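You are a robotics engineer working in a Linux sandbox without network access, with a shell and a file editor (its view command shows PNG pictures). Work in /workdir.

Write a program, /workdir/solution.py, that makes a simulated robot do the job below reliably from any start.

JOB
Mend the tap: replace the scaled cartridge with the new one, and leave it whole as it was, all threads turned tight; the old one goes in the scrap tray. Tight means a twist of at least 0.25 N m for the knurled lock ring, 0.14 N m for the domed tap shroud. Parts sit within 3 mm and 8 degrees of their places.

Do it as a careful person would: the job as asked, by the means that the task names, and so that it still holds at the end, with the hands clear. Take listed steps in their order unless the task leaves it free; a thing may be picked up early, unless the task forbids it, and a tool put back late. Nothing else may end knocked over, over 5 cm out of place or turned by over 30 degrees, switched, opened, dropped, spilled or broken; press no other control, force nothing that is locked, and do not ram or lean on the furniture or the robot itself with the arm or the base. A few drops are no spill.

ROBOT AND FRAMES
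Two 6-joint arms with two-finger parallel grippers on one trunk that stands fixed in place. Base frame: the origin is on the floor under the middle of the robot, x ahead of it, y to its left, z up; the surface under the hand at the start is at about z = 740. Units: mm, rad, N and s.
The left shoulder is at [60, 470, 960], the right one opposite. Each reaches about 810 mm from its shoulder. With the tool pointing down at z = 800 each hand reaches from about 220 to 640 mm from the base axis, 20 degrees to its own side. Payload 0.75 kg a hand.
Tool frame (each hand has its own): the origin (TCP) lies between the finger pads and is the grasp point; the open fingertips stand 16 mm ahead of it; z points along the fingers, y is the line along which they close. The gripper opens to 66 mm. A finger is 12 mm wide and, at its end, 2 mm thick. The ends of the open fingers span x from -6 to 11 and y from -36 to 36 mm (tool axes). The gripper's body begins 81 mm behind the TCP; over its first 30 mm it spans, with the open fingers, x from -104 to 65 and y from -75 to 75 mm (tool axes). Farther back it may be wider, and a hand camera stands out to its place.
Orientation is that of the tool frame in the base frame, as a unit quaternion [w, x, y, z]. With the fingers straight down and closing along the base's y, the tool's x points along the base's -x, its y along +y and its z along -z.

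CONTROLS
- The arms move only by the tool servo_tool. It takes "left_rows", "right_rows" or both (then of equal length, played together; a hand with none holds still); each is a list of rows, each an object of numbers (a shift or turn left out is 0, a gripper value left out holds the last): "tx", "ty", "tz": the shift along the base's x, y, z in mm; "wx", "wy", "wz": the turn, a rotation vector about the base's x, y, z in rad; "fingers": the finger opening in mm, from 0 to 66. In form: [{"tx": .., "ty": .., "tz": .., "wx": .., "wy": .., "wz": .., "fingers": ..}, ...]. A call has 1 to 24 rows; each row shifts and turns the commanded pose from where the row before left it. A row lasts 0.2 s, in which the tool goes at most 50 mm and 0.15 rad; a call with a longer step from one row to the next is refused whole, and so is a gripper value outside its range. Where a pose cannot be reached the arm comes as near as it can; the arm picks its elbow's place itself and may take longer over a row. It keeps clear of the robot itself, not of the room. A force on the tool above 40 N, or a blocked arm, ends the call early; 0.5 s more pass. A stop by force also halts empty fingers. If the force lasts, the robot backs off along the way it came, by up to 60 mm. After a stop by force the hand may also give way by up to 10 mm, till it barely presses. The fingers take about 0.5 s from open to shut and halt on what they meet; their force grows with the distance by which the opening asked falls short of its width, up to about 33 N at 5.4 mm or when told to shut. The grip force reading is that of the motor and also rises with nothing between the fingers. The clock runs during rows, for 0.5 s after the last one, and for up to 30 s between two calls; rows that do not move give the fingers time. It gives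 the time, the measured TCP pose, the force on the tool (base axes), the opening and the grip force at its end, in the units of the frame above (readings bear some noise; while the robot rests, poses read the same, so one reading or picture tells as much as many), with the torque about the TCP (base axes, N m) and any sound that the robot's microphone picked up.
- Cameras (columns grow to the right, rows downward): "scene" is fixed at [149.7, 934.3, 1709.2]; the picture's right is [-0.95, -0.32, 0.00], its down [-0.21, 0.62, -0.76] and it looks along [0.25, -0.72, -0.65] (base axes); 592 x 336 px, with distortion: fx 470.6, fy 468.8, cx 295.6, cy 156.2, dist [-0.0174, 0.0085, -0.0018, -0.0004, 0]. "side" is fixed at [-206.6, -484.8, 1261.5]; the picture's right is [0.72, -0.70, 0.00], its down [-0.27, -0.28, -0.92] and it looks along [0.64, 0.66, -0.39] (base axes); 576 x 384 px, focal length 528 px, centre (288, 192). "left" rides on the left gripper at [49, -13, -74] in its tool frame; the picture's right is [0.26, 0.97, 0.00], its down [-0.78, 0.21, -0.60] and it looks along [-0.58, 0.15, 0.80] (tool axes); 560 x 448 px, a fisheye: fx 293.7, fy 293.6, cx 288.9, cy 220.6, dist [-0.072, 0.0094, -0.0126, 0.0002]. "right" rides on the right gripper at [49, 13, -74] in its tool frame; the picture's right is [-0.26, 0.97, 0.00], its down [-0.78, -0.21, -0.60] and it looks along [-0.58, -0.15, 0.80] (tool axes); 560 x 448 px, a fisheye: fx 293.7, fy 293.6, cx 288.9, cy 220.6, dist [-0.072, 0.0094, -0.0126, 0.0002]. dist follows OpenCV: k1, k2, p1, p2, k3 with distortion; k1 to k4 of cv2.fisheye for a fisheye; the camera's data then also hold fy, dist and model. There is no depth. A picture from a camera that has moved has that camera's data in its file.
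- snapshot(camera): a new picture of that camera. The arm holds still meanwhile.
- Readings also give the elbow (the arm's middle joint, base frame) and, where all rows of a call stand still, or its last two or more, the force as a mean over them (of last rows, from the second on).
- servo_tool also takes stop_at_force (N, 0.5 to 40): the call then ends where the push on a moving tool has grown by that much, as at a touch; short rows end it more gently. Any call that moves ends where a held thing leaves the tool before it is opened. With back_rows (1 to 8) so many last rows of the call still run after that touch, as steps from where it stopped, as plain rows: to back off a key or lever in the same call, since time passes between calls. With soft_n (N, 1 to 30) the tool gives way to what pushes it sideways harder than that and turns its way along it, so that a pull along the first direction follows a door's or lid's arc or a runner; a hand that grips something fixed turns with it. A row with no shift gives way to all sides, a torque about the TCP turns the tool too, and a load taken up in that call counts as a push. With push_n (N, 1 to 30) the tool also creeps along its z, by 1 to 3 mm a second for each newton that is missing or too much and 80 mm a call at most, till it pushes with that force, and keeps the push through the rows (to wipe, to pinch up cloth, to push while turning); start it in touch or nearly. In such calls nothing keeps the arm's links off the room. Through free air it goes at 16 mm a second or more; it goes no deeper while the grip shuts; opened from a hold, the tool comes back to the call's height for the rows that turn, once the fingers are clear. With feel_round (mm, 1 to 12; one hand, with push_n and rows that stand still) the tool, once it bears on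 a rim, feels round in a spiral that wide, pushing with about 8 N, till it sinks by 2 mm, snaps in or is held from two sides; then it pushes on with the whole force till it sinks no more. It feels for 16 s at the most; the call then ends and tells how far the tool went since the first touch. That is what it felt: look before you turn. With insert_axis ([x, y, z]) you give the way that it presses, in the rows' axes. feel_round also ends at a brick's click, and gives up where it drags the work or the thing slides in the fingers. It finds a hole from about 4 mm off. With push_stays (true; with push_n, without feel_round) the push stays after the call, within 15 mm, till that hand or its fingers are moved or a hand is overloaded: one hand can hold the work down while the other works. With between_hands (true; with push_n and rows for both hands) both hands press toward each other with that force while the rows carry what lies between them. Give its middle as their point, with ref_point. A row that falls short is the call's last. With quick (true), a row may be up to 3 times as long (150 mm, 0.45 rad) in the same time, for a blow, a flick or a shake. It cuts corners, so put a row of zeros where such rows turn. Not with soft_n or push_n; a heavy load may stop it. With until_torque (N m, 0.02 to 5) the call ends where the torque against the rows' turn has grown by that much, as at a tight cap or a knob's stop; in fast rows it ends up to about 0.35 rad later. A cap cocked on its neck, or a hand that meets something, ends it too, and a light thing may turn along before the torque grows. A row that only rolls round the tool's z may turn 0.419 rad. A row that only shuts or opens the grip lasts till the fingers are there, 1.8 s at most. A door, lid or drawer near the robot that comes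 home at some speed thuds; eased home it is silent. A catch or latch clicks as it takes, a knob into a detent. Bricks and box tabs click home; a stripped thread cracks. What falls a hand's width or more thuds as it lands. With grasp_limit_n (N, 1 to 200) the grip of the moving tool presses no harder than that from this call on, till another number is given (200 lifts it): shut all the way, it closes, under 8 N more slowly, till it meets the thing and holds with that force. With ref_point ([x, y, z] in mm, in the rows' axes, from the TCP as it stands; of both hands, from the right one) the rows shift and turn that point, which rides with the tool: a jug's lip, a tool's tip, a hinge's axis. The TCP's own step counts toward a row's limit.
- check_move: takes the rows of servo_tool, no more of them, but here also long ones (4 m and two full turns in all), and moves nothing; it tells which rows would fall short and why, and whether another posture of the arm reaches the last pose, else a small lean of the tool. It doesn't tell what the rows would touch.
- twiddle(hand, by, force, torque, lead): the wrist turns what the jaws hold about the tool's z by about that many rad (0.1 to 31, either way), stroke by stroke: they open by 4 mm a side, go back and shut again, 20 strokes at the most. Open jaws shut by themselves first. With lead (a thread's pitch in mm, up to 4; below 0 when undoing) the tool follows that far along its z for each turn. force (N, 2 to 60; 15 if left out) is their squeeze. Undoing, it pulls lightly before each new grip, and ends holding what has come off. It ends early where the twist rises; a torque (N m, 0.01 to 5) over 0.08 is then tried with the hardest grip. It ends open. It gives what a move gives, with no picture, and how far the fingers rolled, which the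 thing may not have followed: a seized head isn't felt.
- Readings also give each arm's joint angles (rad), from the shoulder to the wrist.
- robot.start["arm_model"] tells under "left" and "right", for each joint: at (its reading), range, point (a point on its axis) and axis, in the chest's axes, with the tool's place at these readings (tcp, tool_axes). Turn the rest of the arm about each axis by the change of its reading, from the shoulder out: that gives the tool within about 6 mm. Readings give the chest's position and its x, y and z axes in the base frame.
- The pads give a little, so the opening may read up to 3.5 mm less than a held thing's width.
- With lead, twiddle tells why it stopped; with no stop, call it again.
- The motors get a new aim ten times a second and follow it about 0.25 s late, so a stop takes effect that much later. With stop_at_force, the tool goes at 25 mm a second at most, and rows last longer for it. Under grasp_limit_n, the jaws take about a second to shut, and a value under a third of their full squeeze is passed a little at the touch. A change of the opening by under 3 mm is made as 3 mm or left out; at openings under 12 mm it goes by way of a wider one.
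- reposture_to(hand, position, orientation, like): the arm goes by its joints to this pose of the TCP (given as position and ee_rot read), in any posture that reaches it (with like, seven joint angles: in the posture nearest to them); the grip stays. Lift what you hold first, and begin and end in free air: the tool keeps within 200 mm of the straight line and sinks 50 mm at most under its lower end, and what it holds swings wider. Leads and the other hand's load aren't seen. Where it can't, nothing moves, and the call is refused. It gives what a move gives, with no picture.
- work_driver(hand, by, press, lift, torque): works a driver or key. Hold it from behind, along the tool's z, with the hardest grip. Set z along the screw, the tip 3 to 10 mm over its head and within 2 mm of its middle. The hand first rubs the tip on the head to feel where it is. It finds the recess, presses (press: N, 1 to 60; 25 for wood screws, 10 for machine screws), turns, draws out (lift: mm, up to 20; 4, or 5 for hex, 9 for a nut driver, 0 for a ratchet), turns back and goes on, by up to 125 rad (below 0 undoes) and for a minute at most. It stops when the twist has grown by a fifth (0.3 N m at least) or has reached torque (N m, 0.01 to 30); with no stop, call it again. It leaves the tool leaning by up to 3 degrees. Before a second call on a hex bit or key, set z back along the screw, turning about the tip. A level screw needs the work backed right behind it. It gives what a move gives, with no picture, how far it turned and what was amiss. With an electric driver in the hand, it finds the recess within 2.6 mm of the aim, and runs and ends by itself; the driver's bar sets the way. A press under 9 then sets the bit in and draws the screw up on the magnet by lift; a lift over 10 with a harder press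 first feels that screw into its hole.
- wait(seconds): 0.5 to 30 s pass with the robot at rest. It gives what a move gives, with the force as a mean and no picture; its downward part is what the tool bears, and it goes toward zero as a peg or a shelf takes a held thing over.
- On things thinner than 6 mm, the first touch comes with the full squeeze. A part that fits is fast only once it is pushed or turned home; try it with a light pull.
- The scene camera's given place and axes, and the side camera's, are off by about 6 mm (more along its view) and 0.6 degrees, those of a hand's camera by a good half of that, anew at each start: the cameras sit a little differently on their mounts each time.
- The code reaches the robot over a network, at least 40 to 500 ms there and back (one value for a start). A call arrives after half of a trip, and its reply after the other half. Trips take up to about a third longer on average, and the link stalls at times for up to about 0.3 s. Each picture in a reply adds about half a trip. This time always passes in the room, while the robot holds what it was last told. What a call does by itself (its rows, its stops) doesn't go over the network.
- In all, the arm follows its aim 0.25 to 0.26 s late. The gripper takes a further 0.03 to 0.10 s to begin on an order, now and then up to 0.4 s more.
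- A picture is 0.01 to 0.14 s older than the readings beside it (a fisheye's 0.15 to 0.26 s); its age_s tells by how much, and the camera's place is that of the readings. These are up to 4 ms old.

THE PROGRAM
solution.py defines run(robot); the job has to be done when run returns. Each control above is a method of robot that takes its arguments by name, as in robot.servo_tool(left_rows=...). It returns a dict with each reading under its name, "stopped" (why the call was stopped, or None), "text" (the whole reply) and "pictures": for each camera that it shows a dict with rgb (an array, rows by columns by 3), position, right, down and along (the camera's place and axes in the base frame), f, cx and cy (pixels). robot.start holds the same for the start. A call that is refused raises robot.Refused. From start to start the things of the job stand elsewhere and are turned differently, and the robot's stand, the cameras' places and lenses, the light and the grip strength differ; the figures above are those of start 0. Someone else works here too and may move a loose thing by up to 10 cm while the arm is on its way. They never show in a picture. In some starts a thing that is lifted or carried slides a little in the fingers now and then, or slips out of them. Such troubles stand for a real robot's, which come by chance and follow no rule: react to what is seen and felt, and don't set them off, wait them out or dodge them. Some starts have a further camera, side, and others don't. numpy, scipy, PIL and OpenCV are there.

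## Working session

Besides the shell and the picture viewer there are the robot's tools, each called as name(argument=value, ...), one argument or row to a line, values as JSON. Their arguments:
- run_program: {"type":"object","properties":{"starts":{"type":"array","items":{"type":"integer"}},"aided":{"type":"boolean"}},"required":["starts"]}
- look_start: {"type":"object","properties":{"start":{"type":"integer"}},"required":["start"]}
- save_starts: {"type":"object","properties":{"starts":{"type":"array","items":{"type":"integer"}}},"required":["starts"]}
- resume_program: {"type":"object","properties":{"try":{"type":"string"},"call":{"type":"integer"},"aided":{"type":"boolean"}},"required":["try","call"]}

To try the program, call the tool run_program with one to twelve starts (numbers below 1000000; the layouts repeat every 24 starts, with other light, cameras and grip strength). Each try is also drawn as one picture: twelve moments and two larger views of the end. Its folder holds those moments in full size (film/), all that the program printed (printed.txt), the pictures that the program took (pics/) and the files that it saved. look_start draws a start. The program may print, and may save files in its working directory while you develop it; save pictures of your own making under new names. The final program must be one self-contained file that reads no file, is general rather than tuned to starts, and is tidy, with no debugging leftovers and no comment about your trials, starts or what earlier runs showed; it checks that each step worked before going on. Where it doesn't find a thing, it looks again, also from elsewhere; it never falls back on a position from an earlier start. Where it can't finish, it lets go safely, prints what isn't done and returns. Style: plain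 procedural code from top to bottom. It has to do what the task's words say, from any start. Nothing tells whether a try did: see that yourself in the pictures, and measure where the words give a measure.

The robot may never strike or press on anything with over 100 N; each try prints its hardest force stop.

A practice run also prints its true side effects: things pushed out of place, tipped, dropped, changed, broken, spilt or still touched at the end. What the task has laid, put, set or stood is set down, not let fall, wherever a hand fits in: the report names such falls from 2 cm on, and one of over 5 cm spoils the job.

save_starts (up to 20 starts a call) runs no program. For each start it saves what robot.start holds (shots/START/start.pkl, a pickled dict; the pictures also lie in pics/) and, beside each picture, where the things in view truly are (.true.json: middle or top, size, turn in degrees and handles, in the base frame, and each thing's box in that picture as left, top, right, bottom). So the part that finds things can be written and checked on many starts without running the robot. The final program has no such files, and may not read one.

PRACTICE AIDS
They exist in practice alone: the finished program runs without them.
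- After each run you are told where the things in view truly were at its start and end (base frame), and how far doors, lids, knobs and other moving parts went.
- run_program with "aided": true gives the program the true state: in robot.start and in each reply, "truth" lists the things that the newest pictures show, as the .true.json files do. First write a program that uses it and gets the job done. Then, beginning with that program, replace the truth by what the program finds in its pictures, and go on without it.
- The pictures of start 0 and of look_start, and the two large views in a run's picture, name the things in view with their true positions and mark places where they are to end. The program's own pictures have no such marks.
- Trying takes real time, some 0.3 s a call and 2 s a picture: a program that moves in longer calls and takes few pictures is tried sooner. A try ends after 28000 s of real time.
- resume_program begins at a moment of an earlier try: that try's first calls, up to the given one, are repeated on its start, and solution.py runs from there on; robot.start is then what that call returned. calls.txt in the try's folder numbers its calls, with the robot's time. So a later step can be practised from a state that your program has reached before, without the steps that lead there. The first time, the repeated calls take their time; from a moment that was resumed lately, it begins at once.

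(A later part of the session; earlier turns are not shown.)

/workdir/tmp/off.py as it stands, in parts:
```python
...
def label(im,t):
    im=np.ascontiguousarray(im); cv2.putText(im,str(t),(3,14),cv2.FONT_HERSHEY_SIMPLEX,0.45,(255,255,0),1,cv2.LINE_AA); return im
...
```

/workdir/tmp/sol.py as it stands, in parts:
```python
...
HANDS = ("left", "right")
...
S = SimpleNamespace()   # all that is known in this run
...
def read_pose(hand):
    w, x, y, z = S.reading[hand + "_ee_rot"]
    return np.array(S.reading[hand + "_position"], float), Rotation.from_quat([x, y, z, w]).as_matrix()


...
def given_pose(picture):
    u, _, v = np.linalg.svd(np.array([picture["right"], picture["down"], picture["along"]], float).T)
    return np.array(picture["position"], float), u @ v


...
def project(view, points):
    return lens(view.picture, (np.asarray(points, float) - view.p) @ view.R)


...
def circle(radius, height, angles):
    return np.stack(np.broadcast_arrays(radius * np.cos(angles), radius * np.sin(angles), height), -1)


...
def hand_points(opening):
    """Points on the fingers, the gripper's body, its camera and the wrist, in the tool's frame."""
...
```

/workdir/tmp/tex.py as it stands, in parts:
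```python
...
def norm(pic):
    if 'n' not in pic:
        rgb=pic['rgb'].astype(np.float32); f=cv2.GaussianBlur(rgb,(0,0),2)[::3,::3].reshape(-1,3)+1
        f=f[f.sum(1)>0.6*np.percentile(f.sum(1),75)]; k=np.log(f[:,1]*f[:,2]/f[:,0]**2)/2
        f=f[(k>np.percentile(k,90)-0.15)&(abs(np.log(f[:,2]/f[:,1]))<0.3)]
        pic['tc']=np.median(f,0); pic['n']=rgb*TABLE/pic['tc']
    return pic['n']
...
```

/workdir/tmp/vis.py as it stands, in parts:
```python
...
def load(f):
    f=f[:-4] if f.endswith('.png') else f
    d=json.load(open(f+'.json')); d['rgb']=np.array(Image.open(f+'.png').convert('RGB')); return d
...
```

```bash
cd /workdir && cat src/a_arm.py src/bz_parts.py
```

```text
"""Mend the mixer tap: strip it, swap the cartridge, and build it up again.

Lengths are in mm and angles in rad. Poses are true ones: the program first
measures the errors of the arm and its camera against the pattern of the table.
"""
from heapq import nlargest
from itertools import combinations, product
from types import SimpleNamespace

import cv2
import numpy as np
from scipy.spatial.transform import Rotation

# ---------------------------------------------------------------- the robot
HANDS = ("left", "right")
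SIDE = {"left": -1, "right": 1}
TABLE = 740.0
UP = np.array([0.0, 0.0, 1.0])
DOWN = np.diag([-1.0, 1.0, -1.0])
LINKS = np.array([[0, 0, 0], [59.55, 0, 300], [300, 0, 0], [0, 0, 0], [0, 0, 0], [199.8, 0, 0]])
JOINT_LOW = np.array([-3.0, -1.7, 0.40, -1.5, 0.3, -2.9])
JOINT_HIGH = np.array([3.0, 1.17, 3.0, 1.5, 2.05, 2.9])
DEAD_BAND = np.array([5.5, 15.0, 9.0, 1.5, 2.0, 5.0]) / 1000   # friction holds a joint this far from its aim
GIVE = np.array([0, 1 / 265, 1 / 227, 0, 0, 0]) / 1000         # how far shoulder and elbow yield to a N mm
TIP = 16.0                                                     # fingertips ahead of the TCP
PAD_X = 3.0                                                    # middle of the pads, along the tool's x
OPEN = 66.0
REACH = 597.0                                                  # from shoulder to wrist, with the elbow still bent

S = SimpleNamespace()   # all that is known in this run


class Trouble(Exception):
    """A step that could not be done."""


def turn(vector):
    return cv2.Rodrigues(np.asarray(vector, float))[0]


def turn_vector(matrix):
    return Rotation.from_matrix(matrix).as_rotvec()


def about_z(angle):
    return turn(UP * angle)


def wrap(angle, period=2 * np.pi):
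    return (angle + period / 2) % period - period / 2


def at(xy, z):
    return np.array([xy[0], xy[1], z], float)


def heading(angle):
    return np.array([np.cos(angle), np.sin(angle), 0.0])


def bearing(vector):
    return np.arctan2(vector[1], vector[0])


def unit(vector):
    return vector / (np.linalg.norm(vector) + 1e-12)


def apart(a, b):
    return np.hypot(a[0] - b[0], a[1] - b[1])


# ---------------------------------------------------------------- kinematics
def forward(hand, q):
    """Tool position, tool axes and Jacobian of the ideal arm."""
    side = SIDE[hand]
    axes = np.array([[0, 0, side], [0, 1, 0], [0, 1, 0], [side, 0, 0], [0, 1, 0], [side, 0, 0]])
    p, R, points, directions = S.shoulder[hand], np.eye(3), [], []
    for axis, link, angle in zip(axes, LINKS, q - np.array([0, 0, np.pi / 2, 0, 0, 0])):
        points.append(p)
        directions.append(R @ axis)
        R = R @ turn(axis * angle)
        p = p + R @ link
    jacobian = np.r_[np.cross(directions, p - np.array(points)).T, np.transpose(directions)]
    return p, R @ np.array([[0, 0, 1], [0, 1, 0], [-1, 0, 0]]), jacobian


def inverse(hand, p, R, q):
    """Joint angles of the ideal arm for a pose, near q."""
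    q, weight = np.array(q, float), np.array([1, 1, 1, 200, 200, 200])
    for _ in range(60):
        here, axes, jacobian = forward(hand, q)
        error = np.r_[p - here, turn_vector(R @ axes.T)] * weight
        if np.linalg.norm(error) < 0.01:
            break
        jacobian = jacobian * weight[:, None]
        step = np.linalg.solve(jacobian.T @ jacobian + 20 * np.eye(6), jacobian.T @ error)
        q += step * min(1, 0.3 / (abs(step).max() + 1e-9))
        q[2] = max(q[2], 0.22)
    return q


def read_pose(hand):
    w, x, y, z = S.reading[hand + "_ee_rot"]
    return np.array(S.reading[hand + "_position"], float), Rotation.from_quat([x, y, z, w]).as_matrix()


def joints(hand):
    return inverse(hand, *read_pose(hand), np.delete(S.reading[hand + "_joint angles"], 2))


def true_pose(hand, q, errors):
    """The errors: six joint offsets, the camera's shift and turn, the shoulder's shift and turn (mm, mrad)."""
    p, R, _ = forward(hand, q + errors[:6] / 1000)
    lean, shoulder = turn(errors[15:] / 1000), S.shoulder[hand]
    return shoulder + errors[12:15] + lean @ (p - shoulder), lean @ R


def tool(hand):
    return true_pose(hand, joints(hand), S.errors[hand])


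def joints_for(hand, p, R, near):
    """The joint readings at which the tool truly has this pose."""
    errors, shoulder = S.errors[hand], S.shoulder[hand]
    lean, offsets = turn(errors[15:] / 1000).T, errors[:6] / 1000
    return inverse(hand, shoulder + lean @ (p - shoulder - errors[12:15]), lean @ R, near + offsets) - offsets


def outward(hand, xy):
    return bearing(at(xy, 0) - S.shoulder[hand])


def hand_axes(hand, xy, roll=0.0, lean=0.0):
    """Fingers down, rolled out of the plane of the arm and leaning away from the hand's camera."""
    return about_z(outward(hand, xy) + roll) @ turn([0, -lean, 0]) @ DOWN


def posture(hand, p, R):
    """The joint readings for a pose with the elbow up and the forearm unrolled."""
    side, out = SIDE[hand], outward(hand, p - 200 * R[:, 2])
    roll = wrap(np.arctan2(R[1, 1], R[0, 1]) - np.pi / 2 - out)
    return joints_for(hand, p, R, np.array([side * out, 0.6, 1.1, 0, 1.3, -side * roll]))


def stretch(hand, p, R):
    return np.linalg.norm(p - 200 * R[:, 2] - S.shoulder[hand] - S.errors[hand][12:15])


def within_reach(hand, p, R, point=np.zeros(3)):
    """A pose, leant about a point of the tool as far as it takes for the wrist to get there."""
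    pivot, hinge = p + R @ point, heading(outward(hand, p) - np.pi / 2)
    for _ in range(150):
        if stretch(hand, p, R) < REACH:
            break
        R = turn(0.004 * hinge) @ R
        p = pivot - R @ point
    return p, R


def strain(hand, p, R):
    """How much a pose twists the wrist and stretches the arm; infinite if it is out of reach."""
    if stretch(hand, p, R) > REACH:
        return np.inf
    q = posture(hand, p, R)
    missed = np.linalg.norm(true_pose(hand, q, S.errors[hand])[0] - p)
    if np.any(q < JOINT_LOW) or np.any(q > JOINT_HIGH) or missed > 0.5:
        return np.inf
    return 0.1 * abs(q[5]) + 0.2 * abs(q[3]) + 0.01 * max(0, stretch(hand, p, R) - 550)


# ---------------------------------------------------------------- motion
def servo(hand, rows, **options):
    for first in range(0, len(rows), 24):
        try:
            S.reading = S.robot.servo_tool(**{hand + "_rows": rows[first:first + 24]}, **options)
        except S.robot.Refused:
            S.aim[hand] = joints(hand)
            raise Trouble("a move was refused")
        S.snapped |= "snap" in S.reading["text"]
        if S.reading["stopped"]:
            S.aim[hand] = joints(hand)
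            if "left the tool" in S.reading["stopped"]:
                raise Trouble("the part slipped out of the fingers")
            break
    return S.reading["stopped"]


def row(shift, spin=(0, 0, 0)):
    return dict(zip(("tx", "ty", "tz", "wx", "wy", "wz"), map(float, (*shift, *spin))))


def command(hand, q):
    """The pose that has to be commanded for the joints to be drawn to q in spite of their weight."""
    radius = 306 * np.sin(q[1] + 0.196) + 300 * np.sin(q[1] + q[2])
    return forward(hand, q - np.array([0, 0.07 * (radius - 200), 0, 0, 14, 0]) / 1000)[:2]


def aim_along(hand, aims, rest=1, **options):
    """Lead the joints' aims through these angles. The arm follows them as far as friction and contact let it."""
    poses, rows = [command(hand, q) for q in [S.aim[hand], *aims]], []
    for (p0, R0), (p1, R1) in zip(poses, poses[1:]):
        shift, spin = p1 - p0, turn_vector(R1 @ R0.T)
        only_rolls = np.linalg.norm(shift) < 1e-6 and np.linalg.norm(np.cross(spin, R0[:, 2])) < 1e-6
        pieces = int(max(np.linalg.norm(shift) / 49, np.linalg.norm(spin) / (0.41 if only_rolls else 0.148))) + 1
        rows += [row(shift.round(5) / pieces, spin / pieces)] * pieces
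    S.aim[hand] = aims[-1]
    return servo(hand, rows + [{}] * rest, **options)


def follow(hand, path, rest=1, free=True, **options):
    """Lead the joints along a path, a row for each point, taking up their dead bands as they reverse.

    In free air the place where the joints end tells anew where their aims lie.
    """
    q = first = joints(hand)
    slack, aims = np.clip(S.aim[hand] - q, -DEAD_BAND, DEAD_BAND), []
    for ahead in path:
        moving = abs(ahead - q) * len(path) > 0.0004
        slack = np.where(moving, DEAD_BAND * np.sign(ahead - q), slack * 0.7 ** (1 / len(path)))
        if not aims and len(path) > 1:
            aims.append(q + slack)
        q = ahead
        aims.append(q + slack)
    stopped = aim_along(hand, aims, rest, **options)
    if free and stopped:
        raise Trouble("the %s arm was stopped on its way" % hand)
    if free:
        lag = np.clip(S.aim[hand] - joints(hand), -DEAD_BAND, DEAD_BAND)
        S.aim[hand] = joints(hand) + np.where(abs(q - first) > 0.06, slack, lag)
    return stopped


def way(hand, p, R, step):
    """Poses, so many mm apart at the most, on the straight way to a pose. They turn the way that the wrist allows."""
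    q, (p0, R0) = joints(hand), tool(hand)
    roll = wrap(bearing(R[:, 1]) - bearing(R0[:, 1]))
    if abs(roll) > 1.0:
        goal = posture(hand, p, R)
        expected = SIDE[hand] * ((goal[0] - q[0]) - (goal[5] - q[5]))
        roll = expected + wrap(roll - expected)
    lean = turn_vector(R @ (about_z(roll) @ R0).T)
    count = int(max(np.linalg.norm(p - p0) / step, (abs(roll) + np.linalg.norm(lean)) / 0.135)) + 1
    shares = np.arange(1, count + 1) / count
    return [(p0 + share * (p - p0), turn(share * lean) @ about_z(share * roll) @ R0) for share in shares]


def trace(hand, poses, **options):
    path, pivot = [joints(hand)], S.load[hand].held[0] if S.load[hand] else np.zeros(3)
    for p, R in poses:
        path.append(joints_for(hand, *within_reach(hand, p, R, pivot), path[-1]))
    return follow(hand, path[1:], **options)


def move(hand, p, R=None, step=35.0, **options):
    return trace(hand, way(hand, p, tool(hand)[1] if R is None else R, step), **options)


def trim(hand, p, R, point=np.zeros(3), across=0.6, along=1.0, angle=0.016, tries=10):
    """Close in on a pose in free air, above all with this point of the tool.

    The wrist, which sticks least, makes the finest steps.
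    """
    (p, R), weight = within_reach(hand, p, R, point), np.array([1, 1, 0.5, 30, 30, 30])
    for _ in range(tries):
        here, axes = tool(hand)
        error = np.r_[p + R @ point - here - axes @ point, turn_vector(R @ axes.T)]
        if np.hypot(*error[:2]) < across and abs(error[2]) < along and np.linalg.norm(error[3:]) < angle:
            return True
        q = joints(hand)
        jacobian = forward(hand, q)[2]
        jacobian[:3] += np.cross(jacobian[3:].T, axes @ point).T
        for used in ([3, 4, 5], [2, 3, 4, 5], [0, 2, 3, 4, 5], [0, 1, 2, 3, 4, 5]):
            step = np.zeros(6)
            step[used] = np.linalg.lstsq(jacobian[:, used] * weight[:, None], error * weight, rcond=0.004)[0]
            left = error - jacobian @ step
            if abs(left[2]) < 0.7 * along and np.linalg.norm(left[3:]) < 0.7 * angle:
                break
        follow(hand, [q + 0.85 * step])
    return False


def spin(hand, angle, step=2.8, rest=1, **options):
    """Roll the wrist alone, anticlockwise as seen from above."""
    roll = np.array([0, 0, 0, 0, 0, -SIDE[hand] * angle])
    count = int(np.ceil(abs(angle) / step))
    return aim_along(hand, [S.aim[hand] + roll * (k + 1) / count for k in range(count)], rest, **options)


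def bear(hand, p, R, force):
    """Go to a pose in touch and push straight down there. Only the joints that carry the push aim beyond the pose."""
    q = joints(hand)
    goal = joints_for(hand, p, R, q) - force * forward(hand, q)[2][2] * GIVE
    return follow(hand, np.linspace(q, goal, 4 + force // 3)[1:], rest=2, free=False)


def relax(hand):
    """Stop pressing on whatever the hand or its load touches."""
    aim_along(hand, [joints(hand)], rest=2)


def set_fingers(hand, opening, **options):
    servo(hand, [{"fingers": float(np.clip(opening, 0, OPEN))}, {}], **options)
    return width_of(hand)


def width_of(hand):
    return S.reading[hand + "_grip_width"]


# ---------------------------------------------------------------- the parts
def make_part(name, colour, profile, boxes=(), **figures):
    """A part is a turned profile (radius, height) and some boxes (two corners each).

    Its frame has its origin in the middle of its underside; its x points to the lever's bar or the cartridge's lug.
    seat, entry, clear: the height of its underside when it is home, starts to fit closely, and is clear of the tap.
    least_colour: so much of it shows its colour at least.
    hold, width, squeeze: the height at which it is gripped, the opening there, and the force that it bears.
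    margin: the fingertips stay this far above its underside.
    tipping: from this tilt it still falls back onto its underside.
    """
    profile, boxes = np.array(profile, float), np.reshape(boxes, (-1, 2, 3)).astype(float)
    section = cv2.fillPoly(np.zeros((400, 400), np.uint8), [np.int32(profile * 4 + 50)], 1)
    section[:, :50] = section[:, 50:51]
    hull = [circle(r, z, np.arange(0, 6.2, np.pi / 8)) for r, z in profile]
    hull += [[(x, y, z) for x in spaced(*box[:, 0], 12) for y in box[:, 1] for z in box[:, 2]] for box in boxes]
    hull = np.vstack(hull)
    usual = dict(pitch=0.0, squeeze=200, margin=2.0, tipping=0.3, clear=918, least_colour=0.5)
    return SimpleNamespace(name=name, colour=colour, profile=profile, boxes=boxes, hull=hull,
                           radius=profile[:, 0].max(), height=hull[:, 2].max(),
                           section=cv2.erode(section, np.ones((5, 5))), **{**usual, **figures})


def spaced(start, end, spacing):
    count = int(np.linalg.norm(np.subtract(end, start)) / spacing) + 1
    return start + np.multiply.outer((np.arange(count) + 0.5) / count, np.subtract(end, start))


def circle(radius, height, angles):
    return np.stack(np.broadcast_arrays(radius * np.cos(angles), radius * np.sin(angles), height), -1)


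CARTRIDGE = dict(profile=[(0, 0), (17.4, 0), (17.4, 8), (17.4, 35), (16.4, 36),
                          (11.9, 36), (11.9, 57), (10.8, 58), (0, 58)],
                 seat=826, entry=856, clear=872, hold=47, width=22.7, tipping=0.15)
STEM, LUG = [(-5, -5, 58), (5, 5, 76.8), (-4, -4, 77.9), (4, 4, 78)], [(16, -4, 20), (20.5, 4, 30)]
OLD = make_part("scaled cartridge", "brown", boxes=STEM, **CARTRIDGE)
NEW = make_part("new cartridge", "blue", boxes=STEM + LUG, **CARTRIDGE)
WASHER = make_part("thrust washer", "white", [(12.3, 0), (19.5, 0), (19.5, 6), (12.3, 6)],
                   seat=862, entry=884, hold=3, width=37.0, squeeze=15, margin=0.7, tipping=0.7, least_colour=0.2)
LOCK = make_part("lock ring", "brass", [(21, 0), (23.6, 0), (23.8, 27.7), (12.3, 27.7), (12.3, 23.5), (21, 23.5)],
                 seat=844.5, entry=868, hold=13, width=46.4, pitch=1.5)
LIMIT = make_part("hot limit ring", "red", [(12.4, 0), (16.9, 0), (16.9, 9), (12.4, 9)],
                  seat=872, entry=884, hold=4.5, width=32.4, squeeze=20, margin=3.0, tipping=0.7, least_colour=0.25)
SHROUD = make_part("shroud", "chrome",
                   [(24.5, 0), (26.7, 0), (26.7, 35.3), (22.5, 44.3), (13.3, 47.2), (13.3, 34), (24.5, 34)],
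                   seat=840, entry=872, hold=18, width=52.2, pitch=1.0, least_colour=0.22)
LEVER = make_part("lever", "chrome", [(0, 0), (20, 0), (20, 21), (17.2, 25), (0, 25)], [(18, -6.5, 14), (92, 6.5, 22)],
                  seat=889, entry=904, hold=12, width=38.1, tipping=0.75, least_colour=0.45)
STACK = [WASHER, LOCK, LIMIT, SHROUD, LEVER]      # what sits on the cartridge, from the bottom up
PARTS = [OLD, NEW, *STACK]


def middle_of(part, p, R):
    return p + R[..., 2] * part.height / 2


def tilt_of(R):
    return np.arccos(np.clip(R[2, 2], -1, 1))


def inside(part, points):
    """Which of these points of a part's frame lie well within its material."""
    cell = np.clip(np.stack([points[..., 2], np.hypot(points[..., 0], points[..., 1])]) * 4 + 50.5, 0, 399).astype(int)
    within = part.section[cell[0], cell[1]] > 0
    for low, high in part.boxes:
        within |= np.all((points > low + 0.4) & (points < high - 0.4), -1)
    return within


def outline(part, eye, spacing=2.5):
    """What shows of a part from a point of its frame: edge points with tangents, and surface points with areas."""
    edges, skin = [], []
    for (r0, z0), (r1, z1) in zip(part.profile, np.roll(part.profile, -1, 0)):
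        if r0:
            angles = spaced(0, 2 * np.pi, spacing / r0)
            edges.append(np.c_[circle(r0, z0, angles), circle(1, 0, angles + np.pi / 2)])
        length = np.hypot(z1 - z0, r1 - r0)
        outwards, upwards = (z1 - z0) / length, (r0 - r1) / length
        grazing = (r0 + upwards / outwards * (z0 - eye[2])) / (np.hypot(*eye[:2]) + 1e-9) if outwards > 0 else 2
        for angle in bearing(eye) + np.arccos(grazing) * np.array([-1, 1]) if abs(grazing) < 1 else ():
            line = spaced(circle(r0, z0, angle), circle(r1, z1, angle), spacing)
            edges.append(np.c_[line, np.tile(circle(r1 - r0, z1 - z0, angle) / length, (len(line), 1))])
        rings = spaced((r0, z0), (r1, z1), 2 * spacing)
        for r, z in rings[rings[:, 0] > 0]:
            angles = spaced(0, 2 * np.pi, 2 * spacing / r)
            area = length / len(rings) * 2 * np.pi * r / len(angles)
            skin.append(np.c_[circle(r, z, angles), area * circle(outwards, upwards, angles)])
    for box in part.boxes:
        for axis, along in enumerate(np.diag(box[1] - box[0])):
            for a, b in ((0, 0), (0, 1), (1, 0), (1, 1)):
                start = box[np.roll([0, a, b], axis), [0, 1, 2]]
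                line = spaced(start, start + along, spacing)
                edges.append(np.c_[line, np.tile(np.eye(3)[axis], (len(line), 1))])
    if part is LEVER:
        line = spaced((22, 0, 18), (92, 0, 18), 2 * spacing)
        skin.append(np.c_[line, np.tile(20 * spacing * eye / np.linalg.norm(eye), (len(line), 1))])

    def seen(rows, first):
        rays = (eye - rows[:, :3]) / np.linalg.norm(eye - rows[:, :3], axis=1, keepdims=True)
        steps = np.r_[0:4:0.7, 4:60:1.5]
        return ~inside(part, rows[:, None, :3] + steps[steps >= first, None] * rays[:, None]).any(1), rays

    edges, skin = np.vstack(edges), np.vstack(skin)
    shown, rays = seen(skin, 8 if part is LEVER else 0)
    area = (skin[:, 3:] * rays).sum(1)
    edges, shown = edges[seen(edges, 0)[0]], shown & (area > 0)
    return edges[:, :3], edges[:, 3:], skin[shown, :3], area[shown]
```

```bash
cd /workdir && cat src/dev.py tmp/finj.py tmp/off.py
```

```text
# ---- development helpers
import resource, pickle, os, time, sys, builtins, traceback
np.set_printoptions(suppress=True,precision=2,linewidth=200)
LOG=[]; VIEWS=[]; DEPTH=[0]
def print(*a):
    t=' '.join(map(str,a))
    if hasattr(S,'robot'): open('full.txt','a').write(' '*DEPTH[0]+t+'\n')
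    if not hasattr(S,'robot') or '!!' in t or t.startswith(('Trying','Giving','The tap','Not')): builtins.print((('#%d '%S.robot.n) if hasattr(S,'robot') else '')+t[:(200 if hasattr(S,'robot') else 2000)])
class Rec:
    def __init__(s,robot,n0=0):
        s.r=robot; s.start=robot.start; s.Refused=robot.Refused; s.n=n0; s.truth={t['name']:t for t in robot.start.get('truth',[]) or [] if 'centre' in t}; s.fresh=set()
    def __getattr__(s,n):
        def f(**k):
            r=getattr(s.r,n)(**k); s.n+=1
            LOG.append((s.n,n,k,{a:b for a,b in r.items() if a!='pictures'}))
            x=extra(r)
            if x and ('heard' in x or 'stop' in x or 'left the' in x or 'out of reach' in x) and 'until_torque' not in k: print('   ~#%d'%s.n,x[:160])
            if r.get('truth'): s.fresh=set()
            for t in r.get('truth',[]) or []:
                if 'centre' in t: s.truth[t['name']]=t; s.fresh.add(t['name'])
            return r
        return f
def slim(v):
    d=dict(vars(v)); d.pop('rgb',None); d.pop('bare',None); d.pop('maps',None); d['picture']=dict(d['picture']); return d
def fat(d):
    v=make_view(d['picture'],d['p'],d['R']); vars(v).update(d)
    if not hasattr(S,'robot') and not os.environ.get('LEAN'): v.rgb=colours(v)
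    return v
_look=look
def look(hand):
    v=_look(hand); f=sys._getframe(1); v.tag=f.f_code.co_name; names=[]
    while f: 
        if 'part' in f.f_locals and hasattr(f.f_locals['part'],'name'): names.append(f.f_locals['part'].name)
        f=f.f_back
    v.part=names[0] if names else ''; v.tag+=' '+v.part; v.i=len(VIEWS)
    v.n=S.robot.n; v.tool=tool(hand); v.truth=dict(S.robot.truth); v.parts={p.name:(p.p.copy(),p.R.copy(),p.place,getattr(p,'held',None)) for p in PARTS if hasattr(p,'p')}; VIEWS.append(slim(v)); return v
def checkpoint(name):
    d={k:v for k,v in vars(S).items() if k not in('robot','views','ties','reading','parts')}
    d['load']={h:(p.name if p else None) for h,p in getattr(S,'load',{}).items()}; d['parts']=[{k:v for k,v in vars(p).items() if k in('p','R','place','held','gripped')} for p in PARTS]; d['truth']=dict(S.robot.truth)
    d.pop('chart')
    if not os.path.exists('base.pkl'): pickle.dump((S.chart,[]),open('base.pkl','wb'))
    pickle.dump((S.robot.n,d),open('ck_%s.pkl'%name,'wb')); print('CK',name,S.robot.n)
_finish_survey=finish_survey
def finish_survey(hand):
    _finish_survey(hand)
    if hasattr(S,'robot'): pickle.dump((S.chart,[slim(v) for v in S.views]),open('base.pkl','wb'))
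def loadck(path):
    c=pickle.load(open(path,'rb')); vars(S).update(c[1]); S.ties={'left':[],'right':[]}
    S.chart,views=pickle.load(open(os.path.dirname(path)+'/base.pkl','rb'))
    for p,d in zip(PARTS,S.parts):
        for k in ('p','R','place','held','gripped'):
            if k in d: setattr(p,k,d[k])
    S.load={h:([p for p in PARTS if p.name==n][0] if n else None) for h,n in S.load.items()}
    if not isinstance(S.tray,tuple): S.tray=(S.tray,S.tray_yaw)
    S.snapped=False
    S.views=[fat(v) for v in views] if not hasattr(S,'light') else []; return c[0]
def restore(robot,path):
    S.light=1; n=loadck(path); S.robot=Rec(robot,n); S.reading=robot.start; S.robot.truth=S.truth
    if 'left_position' not in S.reading: S.reading=S.robot.wait(seconds=0.5)
def dump():
    pickle.dump(LOG,open('log.pkl','wb')); pickle.dump(VIEWS,open('views.pkl','wb')); pickle.dump(FITS,open('fits.pkl','wb'))
def show(tag,h='left'):
    r=S.reading; p,R=tool(h)
    print('%s #%d'%(tag,S.robot.n),'p',p.round(1),'tilt',np.degrees(R[:2,2]).round(1),'yaw %.1f'%np.degrees(bearing(-R[:,0])),'F',r[h+'_ft_force'],'M',r[h+'_moment'],'w',r[h+'_grip_width'],r[h+'_gripper_force'],extra(r))
def extra(r):
    return ' | '.join(l for l in r.get('text','').split('\n') if not l.startswith(('time','left_','right_','chest','left joints','right joints','truth','stops so far')))[:300]
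def truth_of(part):
    """true middle (in the calibrated frame), spin bearing, tilt (deg)"""
    t=[t for t in S.robot.truth.values() if part.name in t['name']]
    if not t or t[0]['name'] not in S.robot.fresh: return None
    t=t[0]; c=np.array(t['centre'],float); yaw=np.radians(t['yaw'])
    if t['tilt']<10:
        if part in(OLD,NEW): c=c-1.5*heading(yaw-np.pi/2)
        if part is LEVER: c=c-36*heading(yaw-np.pi/2)
    ta=min([(470,135),(520,135),(470,85)],key=lambda a:apart(a,S.axis))
    return at(S.axis,0)+about_z(S.yaw)@(c-[*ta,0]),yaw-np.pi/2+S.yaw,t['tilt']
FITS=[]; LAST=[None]
_convincing=convincing; _made_out=made_out
def made_out(fit): return convincing(sys._getframe(1).f_locals['part'],fit,lambda part,fit:_made_out(fit))
def convincing(part,fit,test=None):
    ok=(test or _convincing)(part,fit); who=sys._getframe(2 if test else 1).f_code.co_name
    if hasattr(S,'robot') and LAST[0] is not fit:
        LAST[0]=fit; m=middle_of(part,fit.p,fit.R); t=truth_of(part); cmp=''
        if t: cmp='| true d %s tilt %s'%((t[0]-m).round(1),t[2])+(' dyaw %.0f'%np.degrees(wrap(t[1]-bearing(fit.R[:,0]))) if len(part.boxes) and t[2]<10 else '')
        print('fit',who,part.name,'v%d'%(len(VIEWS)-1),'OK' if ok else 'NO','e %.2f c %.2f'%(fit.edges,fit.colour),'mid',m.round(1),'tilt %.1f'%np.degrees(tilt_of(fit.R)),'moved',(m-middle_of(part,part.p,part.R)).round(1),cmp)
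        FITS.append((who,part.name,len(VIEWS)-1,ok,fit.p.copy(),fit.R.copy(),fit.edges,fit.colour,t))
    return ok
def brief(x):
    if hasattr(x,'name'): return x.name
    if hasattr(x,'lean'): return '%s lean %.2f cost %.1f'%(x.hand,x.lean,x.cost)
    if isinstance(x,np.ndarray): return str(x.round(0)) if x.size<4 else 'R'
    if isinstance(x,(list,tuple)): return '['+' '.join(map(brief,x))+']'
    return getattr(x,'__name__',str(x))
def traced(name):
    f=globals()[name]
    def g(*a,**k):
        if not hasattr(S,'robot'): return f(*a,**k)
        print('%s(%s) #%d'%(name,', '.join(map(brief,a)),S.robot.n)); DEPTH[0]+=1
        try:
            r=f(*a,**k)
            if name in('sink',): print('->',r,'z-seat %.1f'%(a[0].p[2]-a[0].seat))
            return r
        finally: DEPTH[0]-=1
    g.__name__=name; globals()[name]=g
for _n in 'take_off scrap put_on ferry pick_up set_down search found_near unscrew draw_off sink screw_on press_home free_hand'.split(): traced(_n)
_persist=persist; NSTEP=[0]
def persist(step,part):
    checkpoint('s%d'%NSTEP[0]); NSTEP[0]+=1; return _persist(step,part)
_run=run
def guarded(f):
    t=time.process_time()
    try: f()
    except Trouble as e: print('!! TROUBLE',e)
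    except Exception:
        builtins.print(traceback.format_exc()[-900:])
    finally:
        print('cpu %.0f calls %d views %d mem %d'%(time.process_time()-t,S.robot.n,len(VIEWS),resource.getrusage(0).ru_maxrss/1000)); dump()
def run(robot): guarded(lambda:_run(Rec(robot)))
STEPS=[(take_off, part) for part in [*STACK[::-1], OLD]] + [(scrap, OLD)] + [(put_on, part) for part in [NEW, *STACK]]
def resume(robot,run,k,last=13):
    restore(robot,'/workdir/runs/%s/ck_s%d.pkl'%(run,k)); NSTEP[0]=k
    def f():
        for s in STEPS[k:last]: persist(*s)
        stow(S.working)
    guarded(f)
_travel=travel; RNG=[None]; DROPS={}
def travel(hand,p,R):
    part=S.load[hand]
    if RNG[0] is None: RNG[0]=np.random.default_rng(int(abs(S.axis[0])*1000))
    here,R0=tool(hand)
    if part is not None and apart(here,p)>60 and DROPS.get(part.name,0)<2 and RNG[0].random()<0.25:
        DROPS[part.name]=DROPS.get(part.name,0)+1
        poses=way(hand,p,R,10); q,Rq=poses[int(RNG[0].uniform(0.05,1)*len(poses))]
        q=at(q,max(q[2],clear_height(hand,q,Rq,obstacles()))); _travel(hand,q,Rq); in_hand(hand)
        print('!! drop',part.name[:8],(part.p-at(S.axis,740)).round())
        r=S.robot.servo_tool(**{hand+'_rows':[{'fingers':min(66,part.gripped+8)},{},{},{},{},{}]})
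        S.reading=S.robot.servo_tool(**{hand+'_rows':[{'fingers':0},{},{}]}); S.aim[hand]=S.aim[hand]
        raise Trouble('slip')
    return _travel(hand,p,R)
_search=search
def search(part):
    _search(part); t=truth_of(part)
    if DROPS.get(part.name): print('!!  at',part.place,(middle_of(part,part.p,part.R)-at(S.axis,740)).round(),'tilt %.0f'%np.degrees(tilt_of(part.R)),t and t[2])
# offline helpers on top of the solution library
import sys,pickle,glob,json
sys.path.insert(0,'/workdir/tmp')
exec(open('/workdir/tmp/sol.py').read())
from PIL import Image,ImageDraw
from vis import tile
def loadviews(run):
    return [fat(v) for v in pickle.load(open('/workdir/runs/%s/views.pkl'%run,'rb'))]
def u8(a,g=1.0): return np.clip(a*g,0,255).astype(np.uint8)
def top(v,c,z,half,res,cubic=True):
    g=np.arange(-half,half+1e-6,res); X,Y=np.meshgrid(-g,-g,indexing='ij')
    uv=project(v,np.dstack([X+c[0],Y+c[1],np.full(X.shape,z)])).astype(np.float32)
    return cv2.remap(v.rgb,uv[...,0],uv[...,1],cv2.INTER_CUBIC)
def side(v,c,z0,z1,half,res):
    # vertical plane through c facing the camera
    d=at(c,0)-at(v.p,0); d/=np.linalg.norm(d); r=np.cross(d,UP)
    U,Z=np.meshgrid(np.arange(-half,half+1e-6,res),np.arange(z1,z0-1e-6,-res))
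    uv=project(v,at(c,0)+U[...,None]*r+Z[...,None]*UP).astype(np.float32)
    return cv2.remap(v.rgb,uv[...,0],uv[...,1],cv2.INTER_CUBIC)
def label(im,t):
    im=np.ascontiguousarray(im); cv2.putText(im,str(t),(3,14),cv2.FONT_HERSHEY_SIMPLEX,0.45,(255,255,0),1,cv2.LINE_AA); return im
def raw(run): return pickle.load(open('/workdir/runs/%s/views.pkl'%run,'rb'))
def byname(n): return [p for p in PARTS if p.name in n or n in p.name][0]
def overlay(v,part,p,R,size=300,half=None,draw=True):
    c=project(v,p+R[:,2]*part.height/2); d=np.linalg.norm(v.p-p-R[:,2]*part.height/2)
    half=half or 293*1.5*max(part.radius,part.height/2)/d+6; k=size/2/half
    M=np.float32([[k,0,size/2-k*c[0]],[0,k,size/2-k*c[1]]]); im=cv2.warpAffine(u8(v.rgb),M,(size,size),flags=cv2.INTER_CUBIC)
    if draw:
        for u in project(v,p+outline(part,(v.p-p)@R)[0]@R.T): cv2.circle(im,tuple(np.int32((k*(u-c)+size/2)*16)),14,(255,0,255),-1,cv2.LINE_AA,4)
    return im
```

```bash
cd /workdir && cat src/b_cam.py | sed -n 1,80p; ls runs/035_start80 runs/035_start80/film | head -60; cat start0/pics/000_side.json
```

```text
# ---------------------------------------------------------------- cameras
TABLE_COLOUR = np.float32([100, 145, 150])
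CHART_ORIGIN = np.array([160, -380])     # the chart of the table's pattern has one pixel a mm
CHART_SIZE = (600, 980)
ERROR_SPREAD = np.r_[20, 15, 15, 50, 40, 50, [4] * 3, [7] * 3, 15, 15, 5, 8, 8, 1]


def given_pose(picture):
    u, _, v = np.linalg.svd(np.array([picture["right"], picture["down"], picture["along"]], float).T)
    return np.array(picture["position"], float), u @ v


def camera_pose(hand, q, errors):
    p, R = true_pose(hand, q, errors)
    offset, axes = S.mount[hand]
    return p + R @ (offset + errors[6:9]), R @ turn(errors[9:12] / 1000) @ axes


def lens(picture, points):
    """Pixels of points that are given in the camera's axes."""
    x, y, z = np.moveaxis(np.asarray(points, float), -1, 0)
    k = picture.get("dist", np.zeros(5))
    if picture.get("model") == "fisheye":
        radius = np.hypot(x, y) + 1e-9
        angle = np.minimum(np.arctan2(radius, z), 1.3)
        scale = angle * np.polyval([k[3], k[2], k[1], k[0], 1], angle ** 2) / radius
    else:
        z = np.maximum(z, 1)
        scale = np.polyval([k[1], k[0], 1], np.minimum((x * x + y * y) / z ** 2, 2)) / z
    return np.stack([picture["f"] * x * scale + picture["cx"],
                     picture.get("fy", picture["f"]) * y * scale + picture["cy"]], -1)


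def project(view, points):
    return lens(view.picture, (np.asarray(points, float) - view.p) @ view.R)


def sample(image, pixels, outside=0.0):
    """Values of an image at a two-dimensional array of pixels."""
    pixels = pixels.astype(np.float32)
    return cv2.remap(image, pixels[..., 0], pixels[..., 1], cv2.INTER_LINEAR, borderValue=(outside,) * 3)


def blur(image, sigma):
    return cv2.GaussianBlur(image.astype(np.float32), (0, 0), sigma)


def make_view(picture, p, R):
    """A picture with its pose, where it shows the bare table, and the gains that give the table its usual colour."""
    pixels = blur(picture["rgb"], 2)[::3, ::3].reshape(-1, 3) + 1
    pixels = pixels[pixels.sum(1) > 0.6 * np.percentile(pixels.sum(1), 75)]
    pixels = pixels[abs(np.log(pixels[:, 2] / pixels[:, 1])) < 0.25]
    teal = np.log(pixels[:, 1] * pixels[:, 2] / pixels[:, 0] ** 2) / 2
    gains = TABLE_COLOUR / np.median(pixels[teal > np.percentile(teal, 90) - 0.15], 0)
    r, g, b = np.moveaxis(np.log((blur(picture["rgb"] * gains, 1.5) + 3) / (TABLE_COLOUR + 3)), -1, 0)
    other = (abs(r - (g + b) / 2) > 0.2) | (abs(b - g) > 0.1) | (g < -0.6) | (g > 0.4)
    _, labels, stats, _ = cv2.connectedComponentsWithStats(other.astype(np.uint8))
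    specks = (stats[:, cv2.CC_STAT_AREA] < 80)[labels]
    bare = cv2.erode(np.uint8(~other | specks), np.ones((7, 7)), borderType=cv2.BORDER_CONSTANT, borderValue=0)
    return SimpleNamespace(picture=picture, p=p, R=R, gains=gains, bare=bare, maps={})


def colours(view):
    return view.picture["rgb"] * view.gains


def snap(hand):
    picture = S.robot.snapshot(camera=hand)["pictures"][hand]
    p, R = given_pose(picture)
    if hand not in S.mount:
        tcp, axes = read_pose(hand)
        S.mount[hand] = ((p - tcp) @ axes, axes.T @ R)
    offset, axes = S.mount[hand]
    q = inverse(hand, p - R @ axes.T @ offset, R @ axes.T, joints(hand))
    view = make_view(picture, *camera_pose(hand, q, S.errors[hand]))
    view.hand, view.q, view.opening = hand, q, width_of(hand)
    return view


# ---------------------------------------------------------------- the table's pattern as a ruler
runs/035_start80:
base.pkl
calls.txt
ck_s0.pkl
ck_s1.pkl
ck_s2.pkl
ck_s3.pkl
ck_s4.pkl
ck_s5.pkl
ck_s6.pkl
ck_s7.pkl
ck_s8.pkl
film
film.png
fits.pkl
full.txt
log.pkl
pics
printed.txt
solution.py
views.pkl

runs/035_start80/film:
00_0s.png
01_46s.png
02_73s.png
03_126s.png
04_183s.png
05_237s.png
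06_329s.png
07_418s.png
08_575s.png
09_791s.png
10_882s.png
11_1022s.png
{"position": [-206.6, -484.8, 1261.5], "right": [0.7186, -0.6955, 0.0], "down": [-0.2725, -0.2815, -0.92], "along": [0.6399, 0.6611, -0.3918], "f": 527.5, "cx": 288.0, "cy": 192.0, "age_s": 0.12}
```

```bash
cd /workdir && for s in 80 81 82 87; do echo == $s; tail -25 runs/035_start$s/full.txt | cut -c1-220; done
```

```text
== 80
search(thrust washer) #560
 found_near(thrust washer, [494. 218. 743.]) #560
  fit found_near thrust washer v69 OK e 0.80 c 0.89 mid [493.8 218.5 743.6] tilt 0.7 moved [0.  0.1 0.6] | true d [-0.2 -0.1 -0.6] tilt 180
!!  at table [32. 92.  3.] tilt 0 180
put_on(thrust washer) #570
 take_off(thrust washer) #570
 ferry(thrust washer, [[330. 490. 740.] [320.  20. 740.]]) #570
Trying again: no hand can take hold of the thrust washer.
free_hand(left) #570
search(thrust washer) #574
 found_near(thrust washer, [494. 219. 743.]) #574
  fit found_near thrust washer v72 OK e 0.82 c 0.91 mid [493.7 218.5 743.7] tilt 0.5 moved [-0.  -0.1  0.7] | true d [-0.1 -0.  -0.7] tilt 180
!!  at table [32. 92.  3.] tilt 0 180
put_on(thrust washer) #584
 take_off(thrust washer) #584
 ferry(thrust washer, [[330. 490. 740.] [320.  20. 740.]]) #584
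Trying again: no hand can take hold of the thrust washer.
Giving up: no hand can take hold of the thrust washer.
free_hand(left) #584
Not done: put on the thrust washer.
Not done: put on the lock ring.
Not done: put on the hot limit ring.
Not done: put on the shroud.
Not done: put on the lever.
cpu 96 calls 590 views 73 mem 229
== 81
 found_near(new cartridge, [403. 305. 757.]) #543
  fit found_near new cartridge v70 OK e 0.50 c 0.81 mid [403.3 305.4 757.1] tilt 90.7 moved [-0. -0. -0.] | true d [-68.  136.8  45.9] tilt 1 dyaw -11
!!  at table [-74. 158.  17.] tilt 91 1
put_on(new cartridge) #554
 take_off(new cartridge) #554
 ferry(new cartridge, [[340. 440. 740.] [350.   0. 740.]]) #554
Trying again: no hand can take hold of the new cartridge.
free_hand(left) #554
search(new cartridge) #558
 found_near(new cartridge, [403. 305. 757.]) #558
  fit found_near new cartridge v73 OK e 0.49 c 0.82 mid [403.3 305.5 757.1] tilt 90.4 moved [-0.1  0.1 -0. ] | true d [-67.9 136.7  45.9] tilt 1 dyaw -9
!!  at table [-74. 158.  17.] tilt 90 1
put_on(new cartridge) #568
 take_off(new cartridge) #568
 ferry(new cartridge, [[340. 440. 740.] [350.   0. 740.]]) #568
Trying again: no hand can take hold of the new cartridge.
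Giving up: no hand can take hold of the new cartridge.
free_hand(left) #568
Not done: put on the new cartridge.
Not done: put on the thrust washer.
Not done: put on the lock ring.
Not done: put on the hot limit ring.
Not done: put on the shroud.
Not done: put on the lever.
cpu 120 calls 574 views 74 mem 232
== 82
  fit found_near scaled cartridge v79 OK e 0.38 c 0.81 mid [484.1   9.5 756.9] tilt 90.1 moved [ 0.  -0.  -0.2] | true d [-0.6 -1.   1.1] tilt 90
!!  at table [  16. -118.   17.] tilt 90 90
scrap(scaled cartridge) #576
 take_off(scaled cartridge) #576
 ferry(scaled cartridge, [[ 469. -148.  744.] [350.   0. 740.]]) #585
Trying again: no hand can take hold of the scaled cartridge.
free_hand(right) #585
search(scaled cartridge) #589
 found_near(scaled cartridge, [484.   9. 757.]) #589
  fit found_near scaled cartridge v84 OK e 0.37 c 0.81 mid [484.    9.5 757.1] tilt 89.3 moved [-0.1  0.   0.1] | true d [-0.6 -1.   0.9] tilt 90
!!  at table [  16. -118.   17.] tilt 89 90
scrap(scaled cartridge) #601
 take_off(scaled cartridge) #601
 ferry(scaled cartridge, [[ 469. -148.  744.] [350.   0. 740.]]) #610
Trying again: no hand can take hold of the scaled cartridge.
Giving up: no hand can take hold of the scaled cartridge.
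free_hand(right) #610
Not done: scrap the scaled cartridge.
Not done: put on the new cartridge.
Not done: put on the thrust washer.
Not done: put on the lock ring.
Not done: put on the hot limit ring.
Not done: put on the shroud.
Not done: put on the lever.
cpu 133 calls 616 views 87 mem 242
== 87
 found_near(shroud, [622 -32]) #953
  fit found_near shroud v214 NO e 0.22 c 1.00 mid [633.6 -38.9 767.5] tilt 89.1 moved [ 192.9 -215.2 -187.6] | true d [-431.4  499.4   -1.5] tilt 90
 found_near(shroud, [ 606 -252]) #963
  fit found_near shroud v217 NO e 0.24 c 0.96 mid [ 620.2 -230.5  767.3] tilt 92.4 moved [ 179.5 -406.8 -187.9] | true d [-418.   691.    -1.3] tilt 90
 found_near(shroud, [306 780]) #974
  fit found_near shroud v220 NO e 0.18 c 0.99 mid [285.4 804.1 765.6] tilt 92.1 moved [-155.3  627.8 -189.5] | true d [ -83.2 -343.5    0.4] tilt 90
 found_near(shroud, [ 614 -132]) #987
  fit found_near shroud v223 NO e 0.28 c 1.00 mid [ 628.1 -136.6  766.4] tilt 94.4 moved [ 187.4 -312.9 -188.7] | true d [-425.9  597.1   -0.4] tilt 90
 fit found_on_tap shroud v226 NO e 0.29 c 0.03 mid [463.3 125.9 861. ] tilt 5.9 moved [ 22.6 -50.4 -94.1] | true d [-261.1  334.6  -95. ] tilt 90
Trying again: the shroud cannot be found.
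Giving up: the shroud cannot be found.
free_hand(left) #1012
Not done: take off the shroud.
Not done: take off the hot limit ring.
Not done: take off the lock ring.
Not done: take off the thrust washer.
Not done: take off the scaled cartridge.
Not done: scrap the scaled cartridge.
Not done: put on the new cartridge.
Not done: put on the thrust washer.
Not done: put on the lock ring.
Not done: put on the hot limit ring.
Not done: put on the shroud.
Not done: put on the lever.
cpu 313 calls 1018 views 227 mem 399
```

```bash
cd /workdir/tmp && cat > g1.py <<'EOF'
from off import *
import pickle
st=pickle.load(open('/workdir/shots/0/start.pkl','rb'))
ims=[]
for cam in ('side','scene'):
    pic=st['pictures'][cam]
    p,R=given_pose(pic); v=SimpleNamespace(picture=pic,p=p,R=R)
    for h in HANDS:
        S.reading=st; t,A=read_pose(h)
        c=project(v,t+A@[0,0,-80]); d=np.linalg.norm(t-p); half=pic['f']*190/d; size=600;k=size/2/half
        M=np.float32([[k,0,size/2-k*c[0]],[0,k,size/2-k*c[1]]]); im=cv2.warpAffine(pic['rgb'],M,(size,size),flags=cv2.INTER_CUBIC)
        pts=hand_points(66)
        for q,u in zip(pts,project(v,t+pts@A.T)):
            col=(255,0,255) if abs(q[2]+81)<.1 else (0,255,0) if q[2]<-100 else (255,255,0)
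            cv2.circle(im,tuple(np.int32((k*(u-c)+size/2)*16)),32,col,-1,cv2.LINE_AA,4)
        ims.append(label(im,cam+' '+h))
Image.fromarray(np.vstack([np.hstack(ims[:2]),np.hstack(ims[2:])])).save('g1.png')
EOF
python3 g1.py
```

```text
(no output)
```

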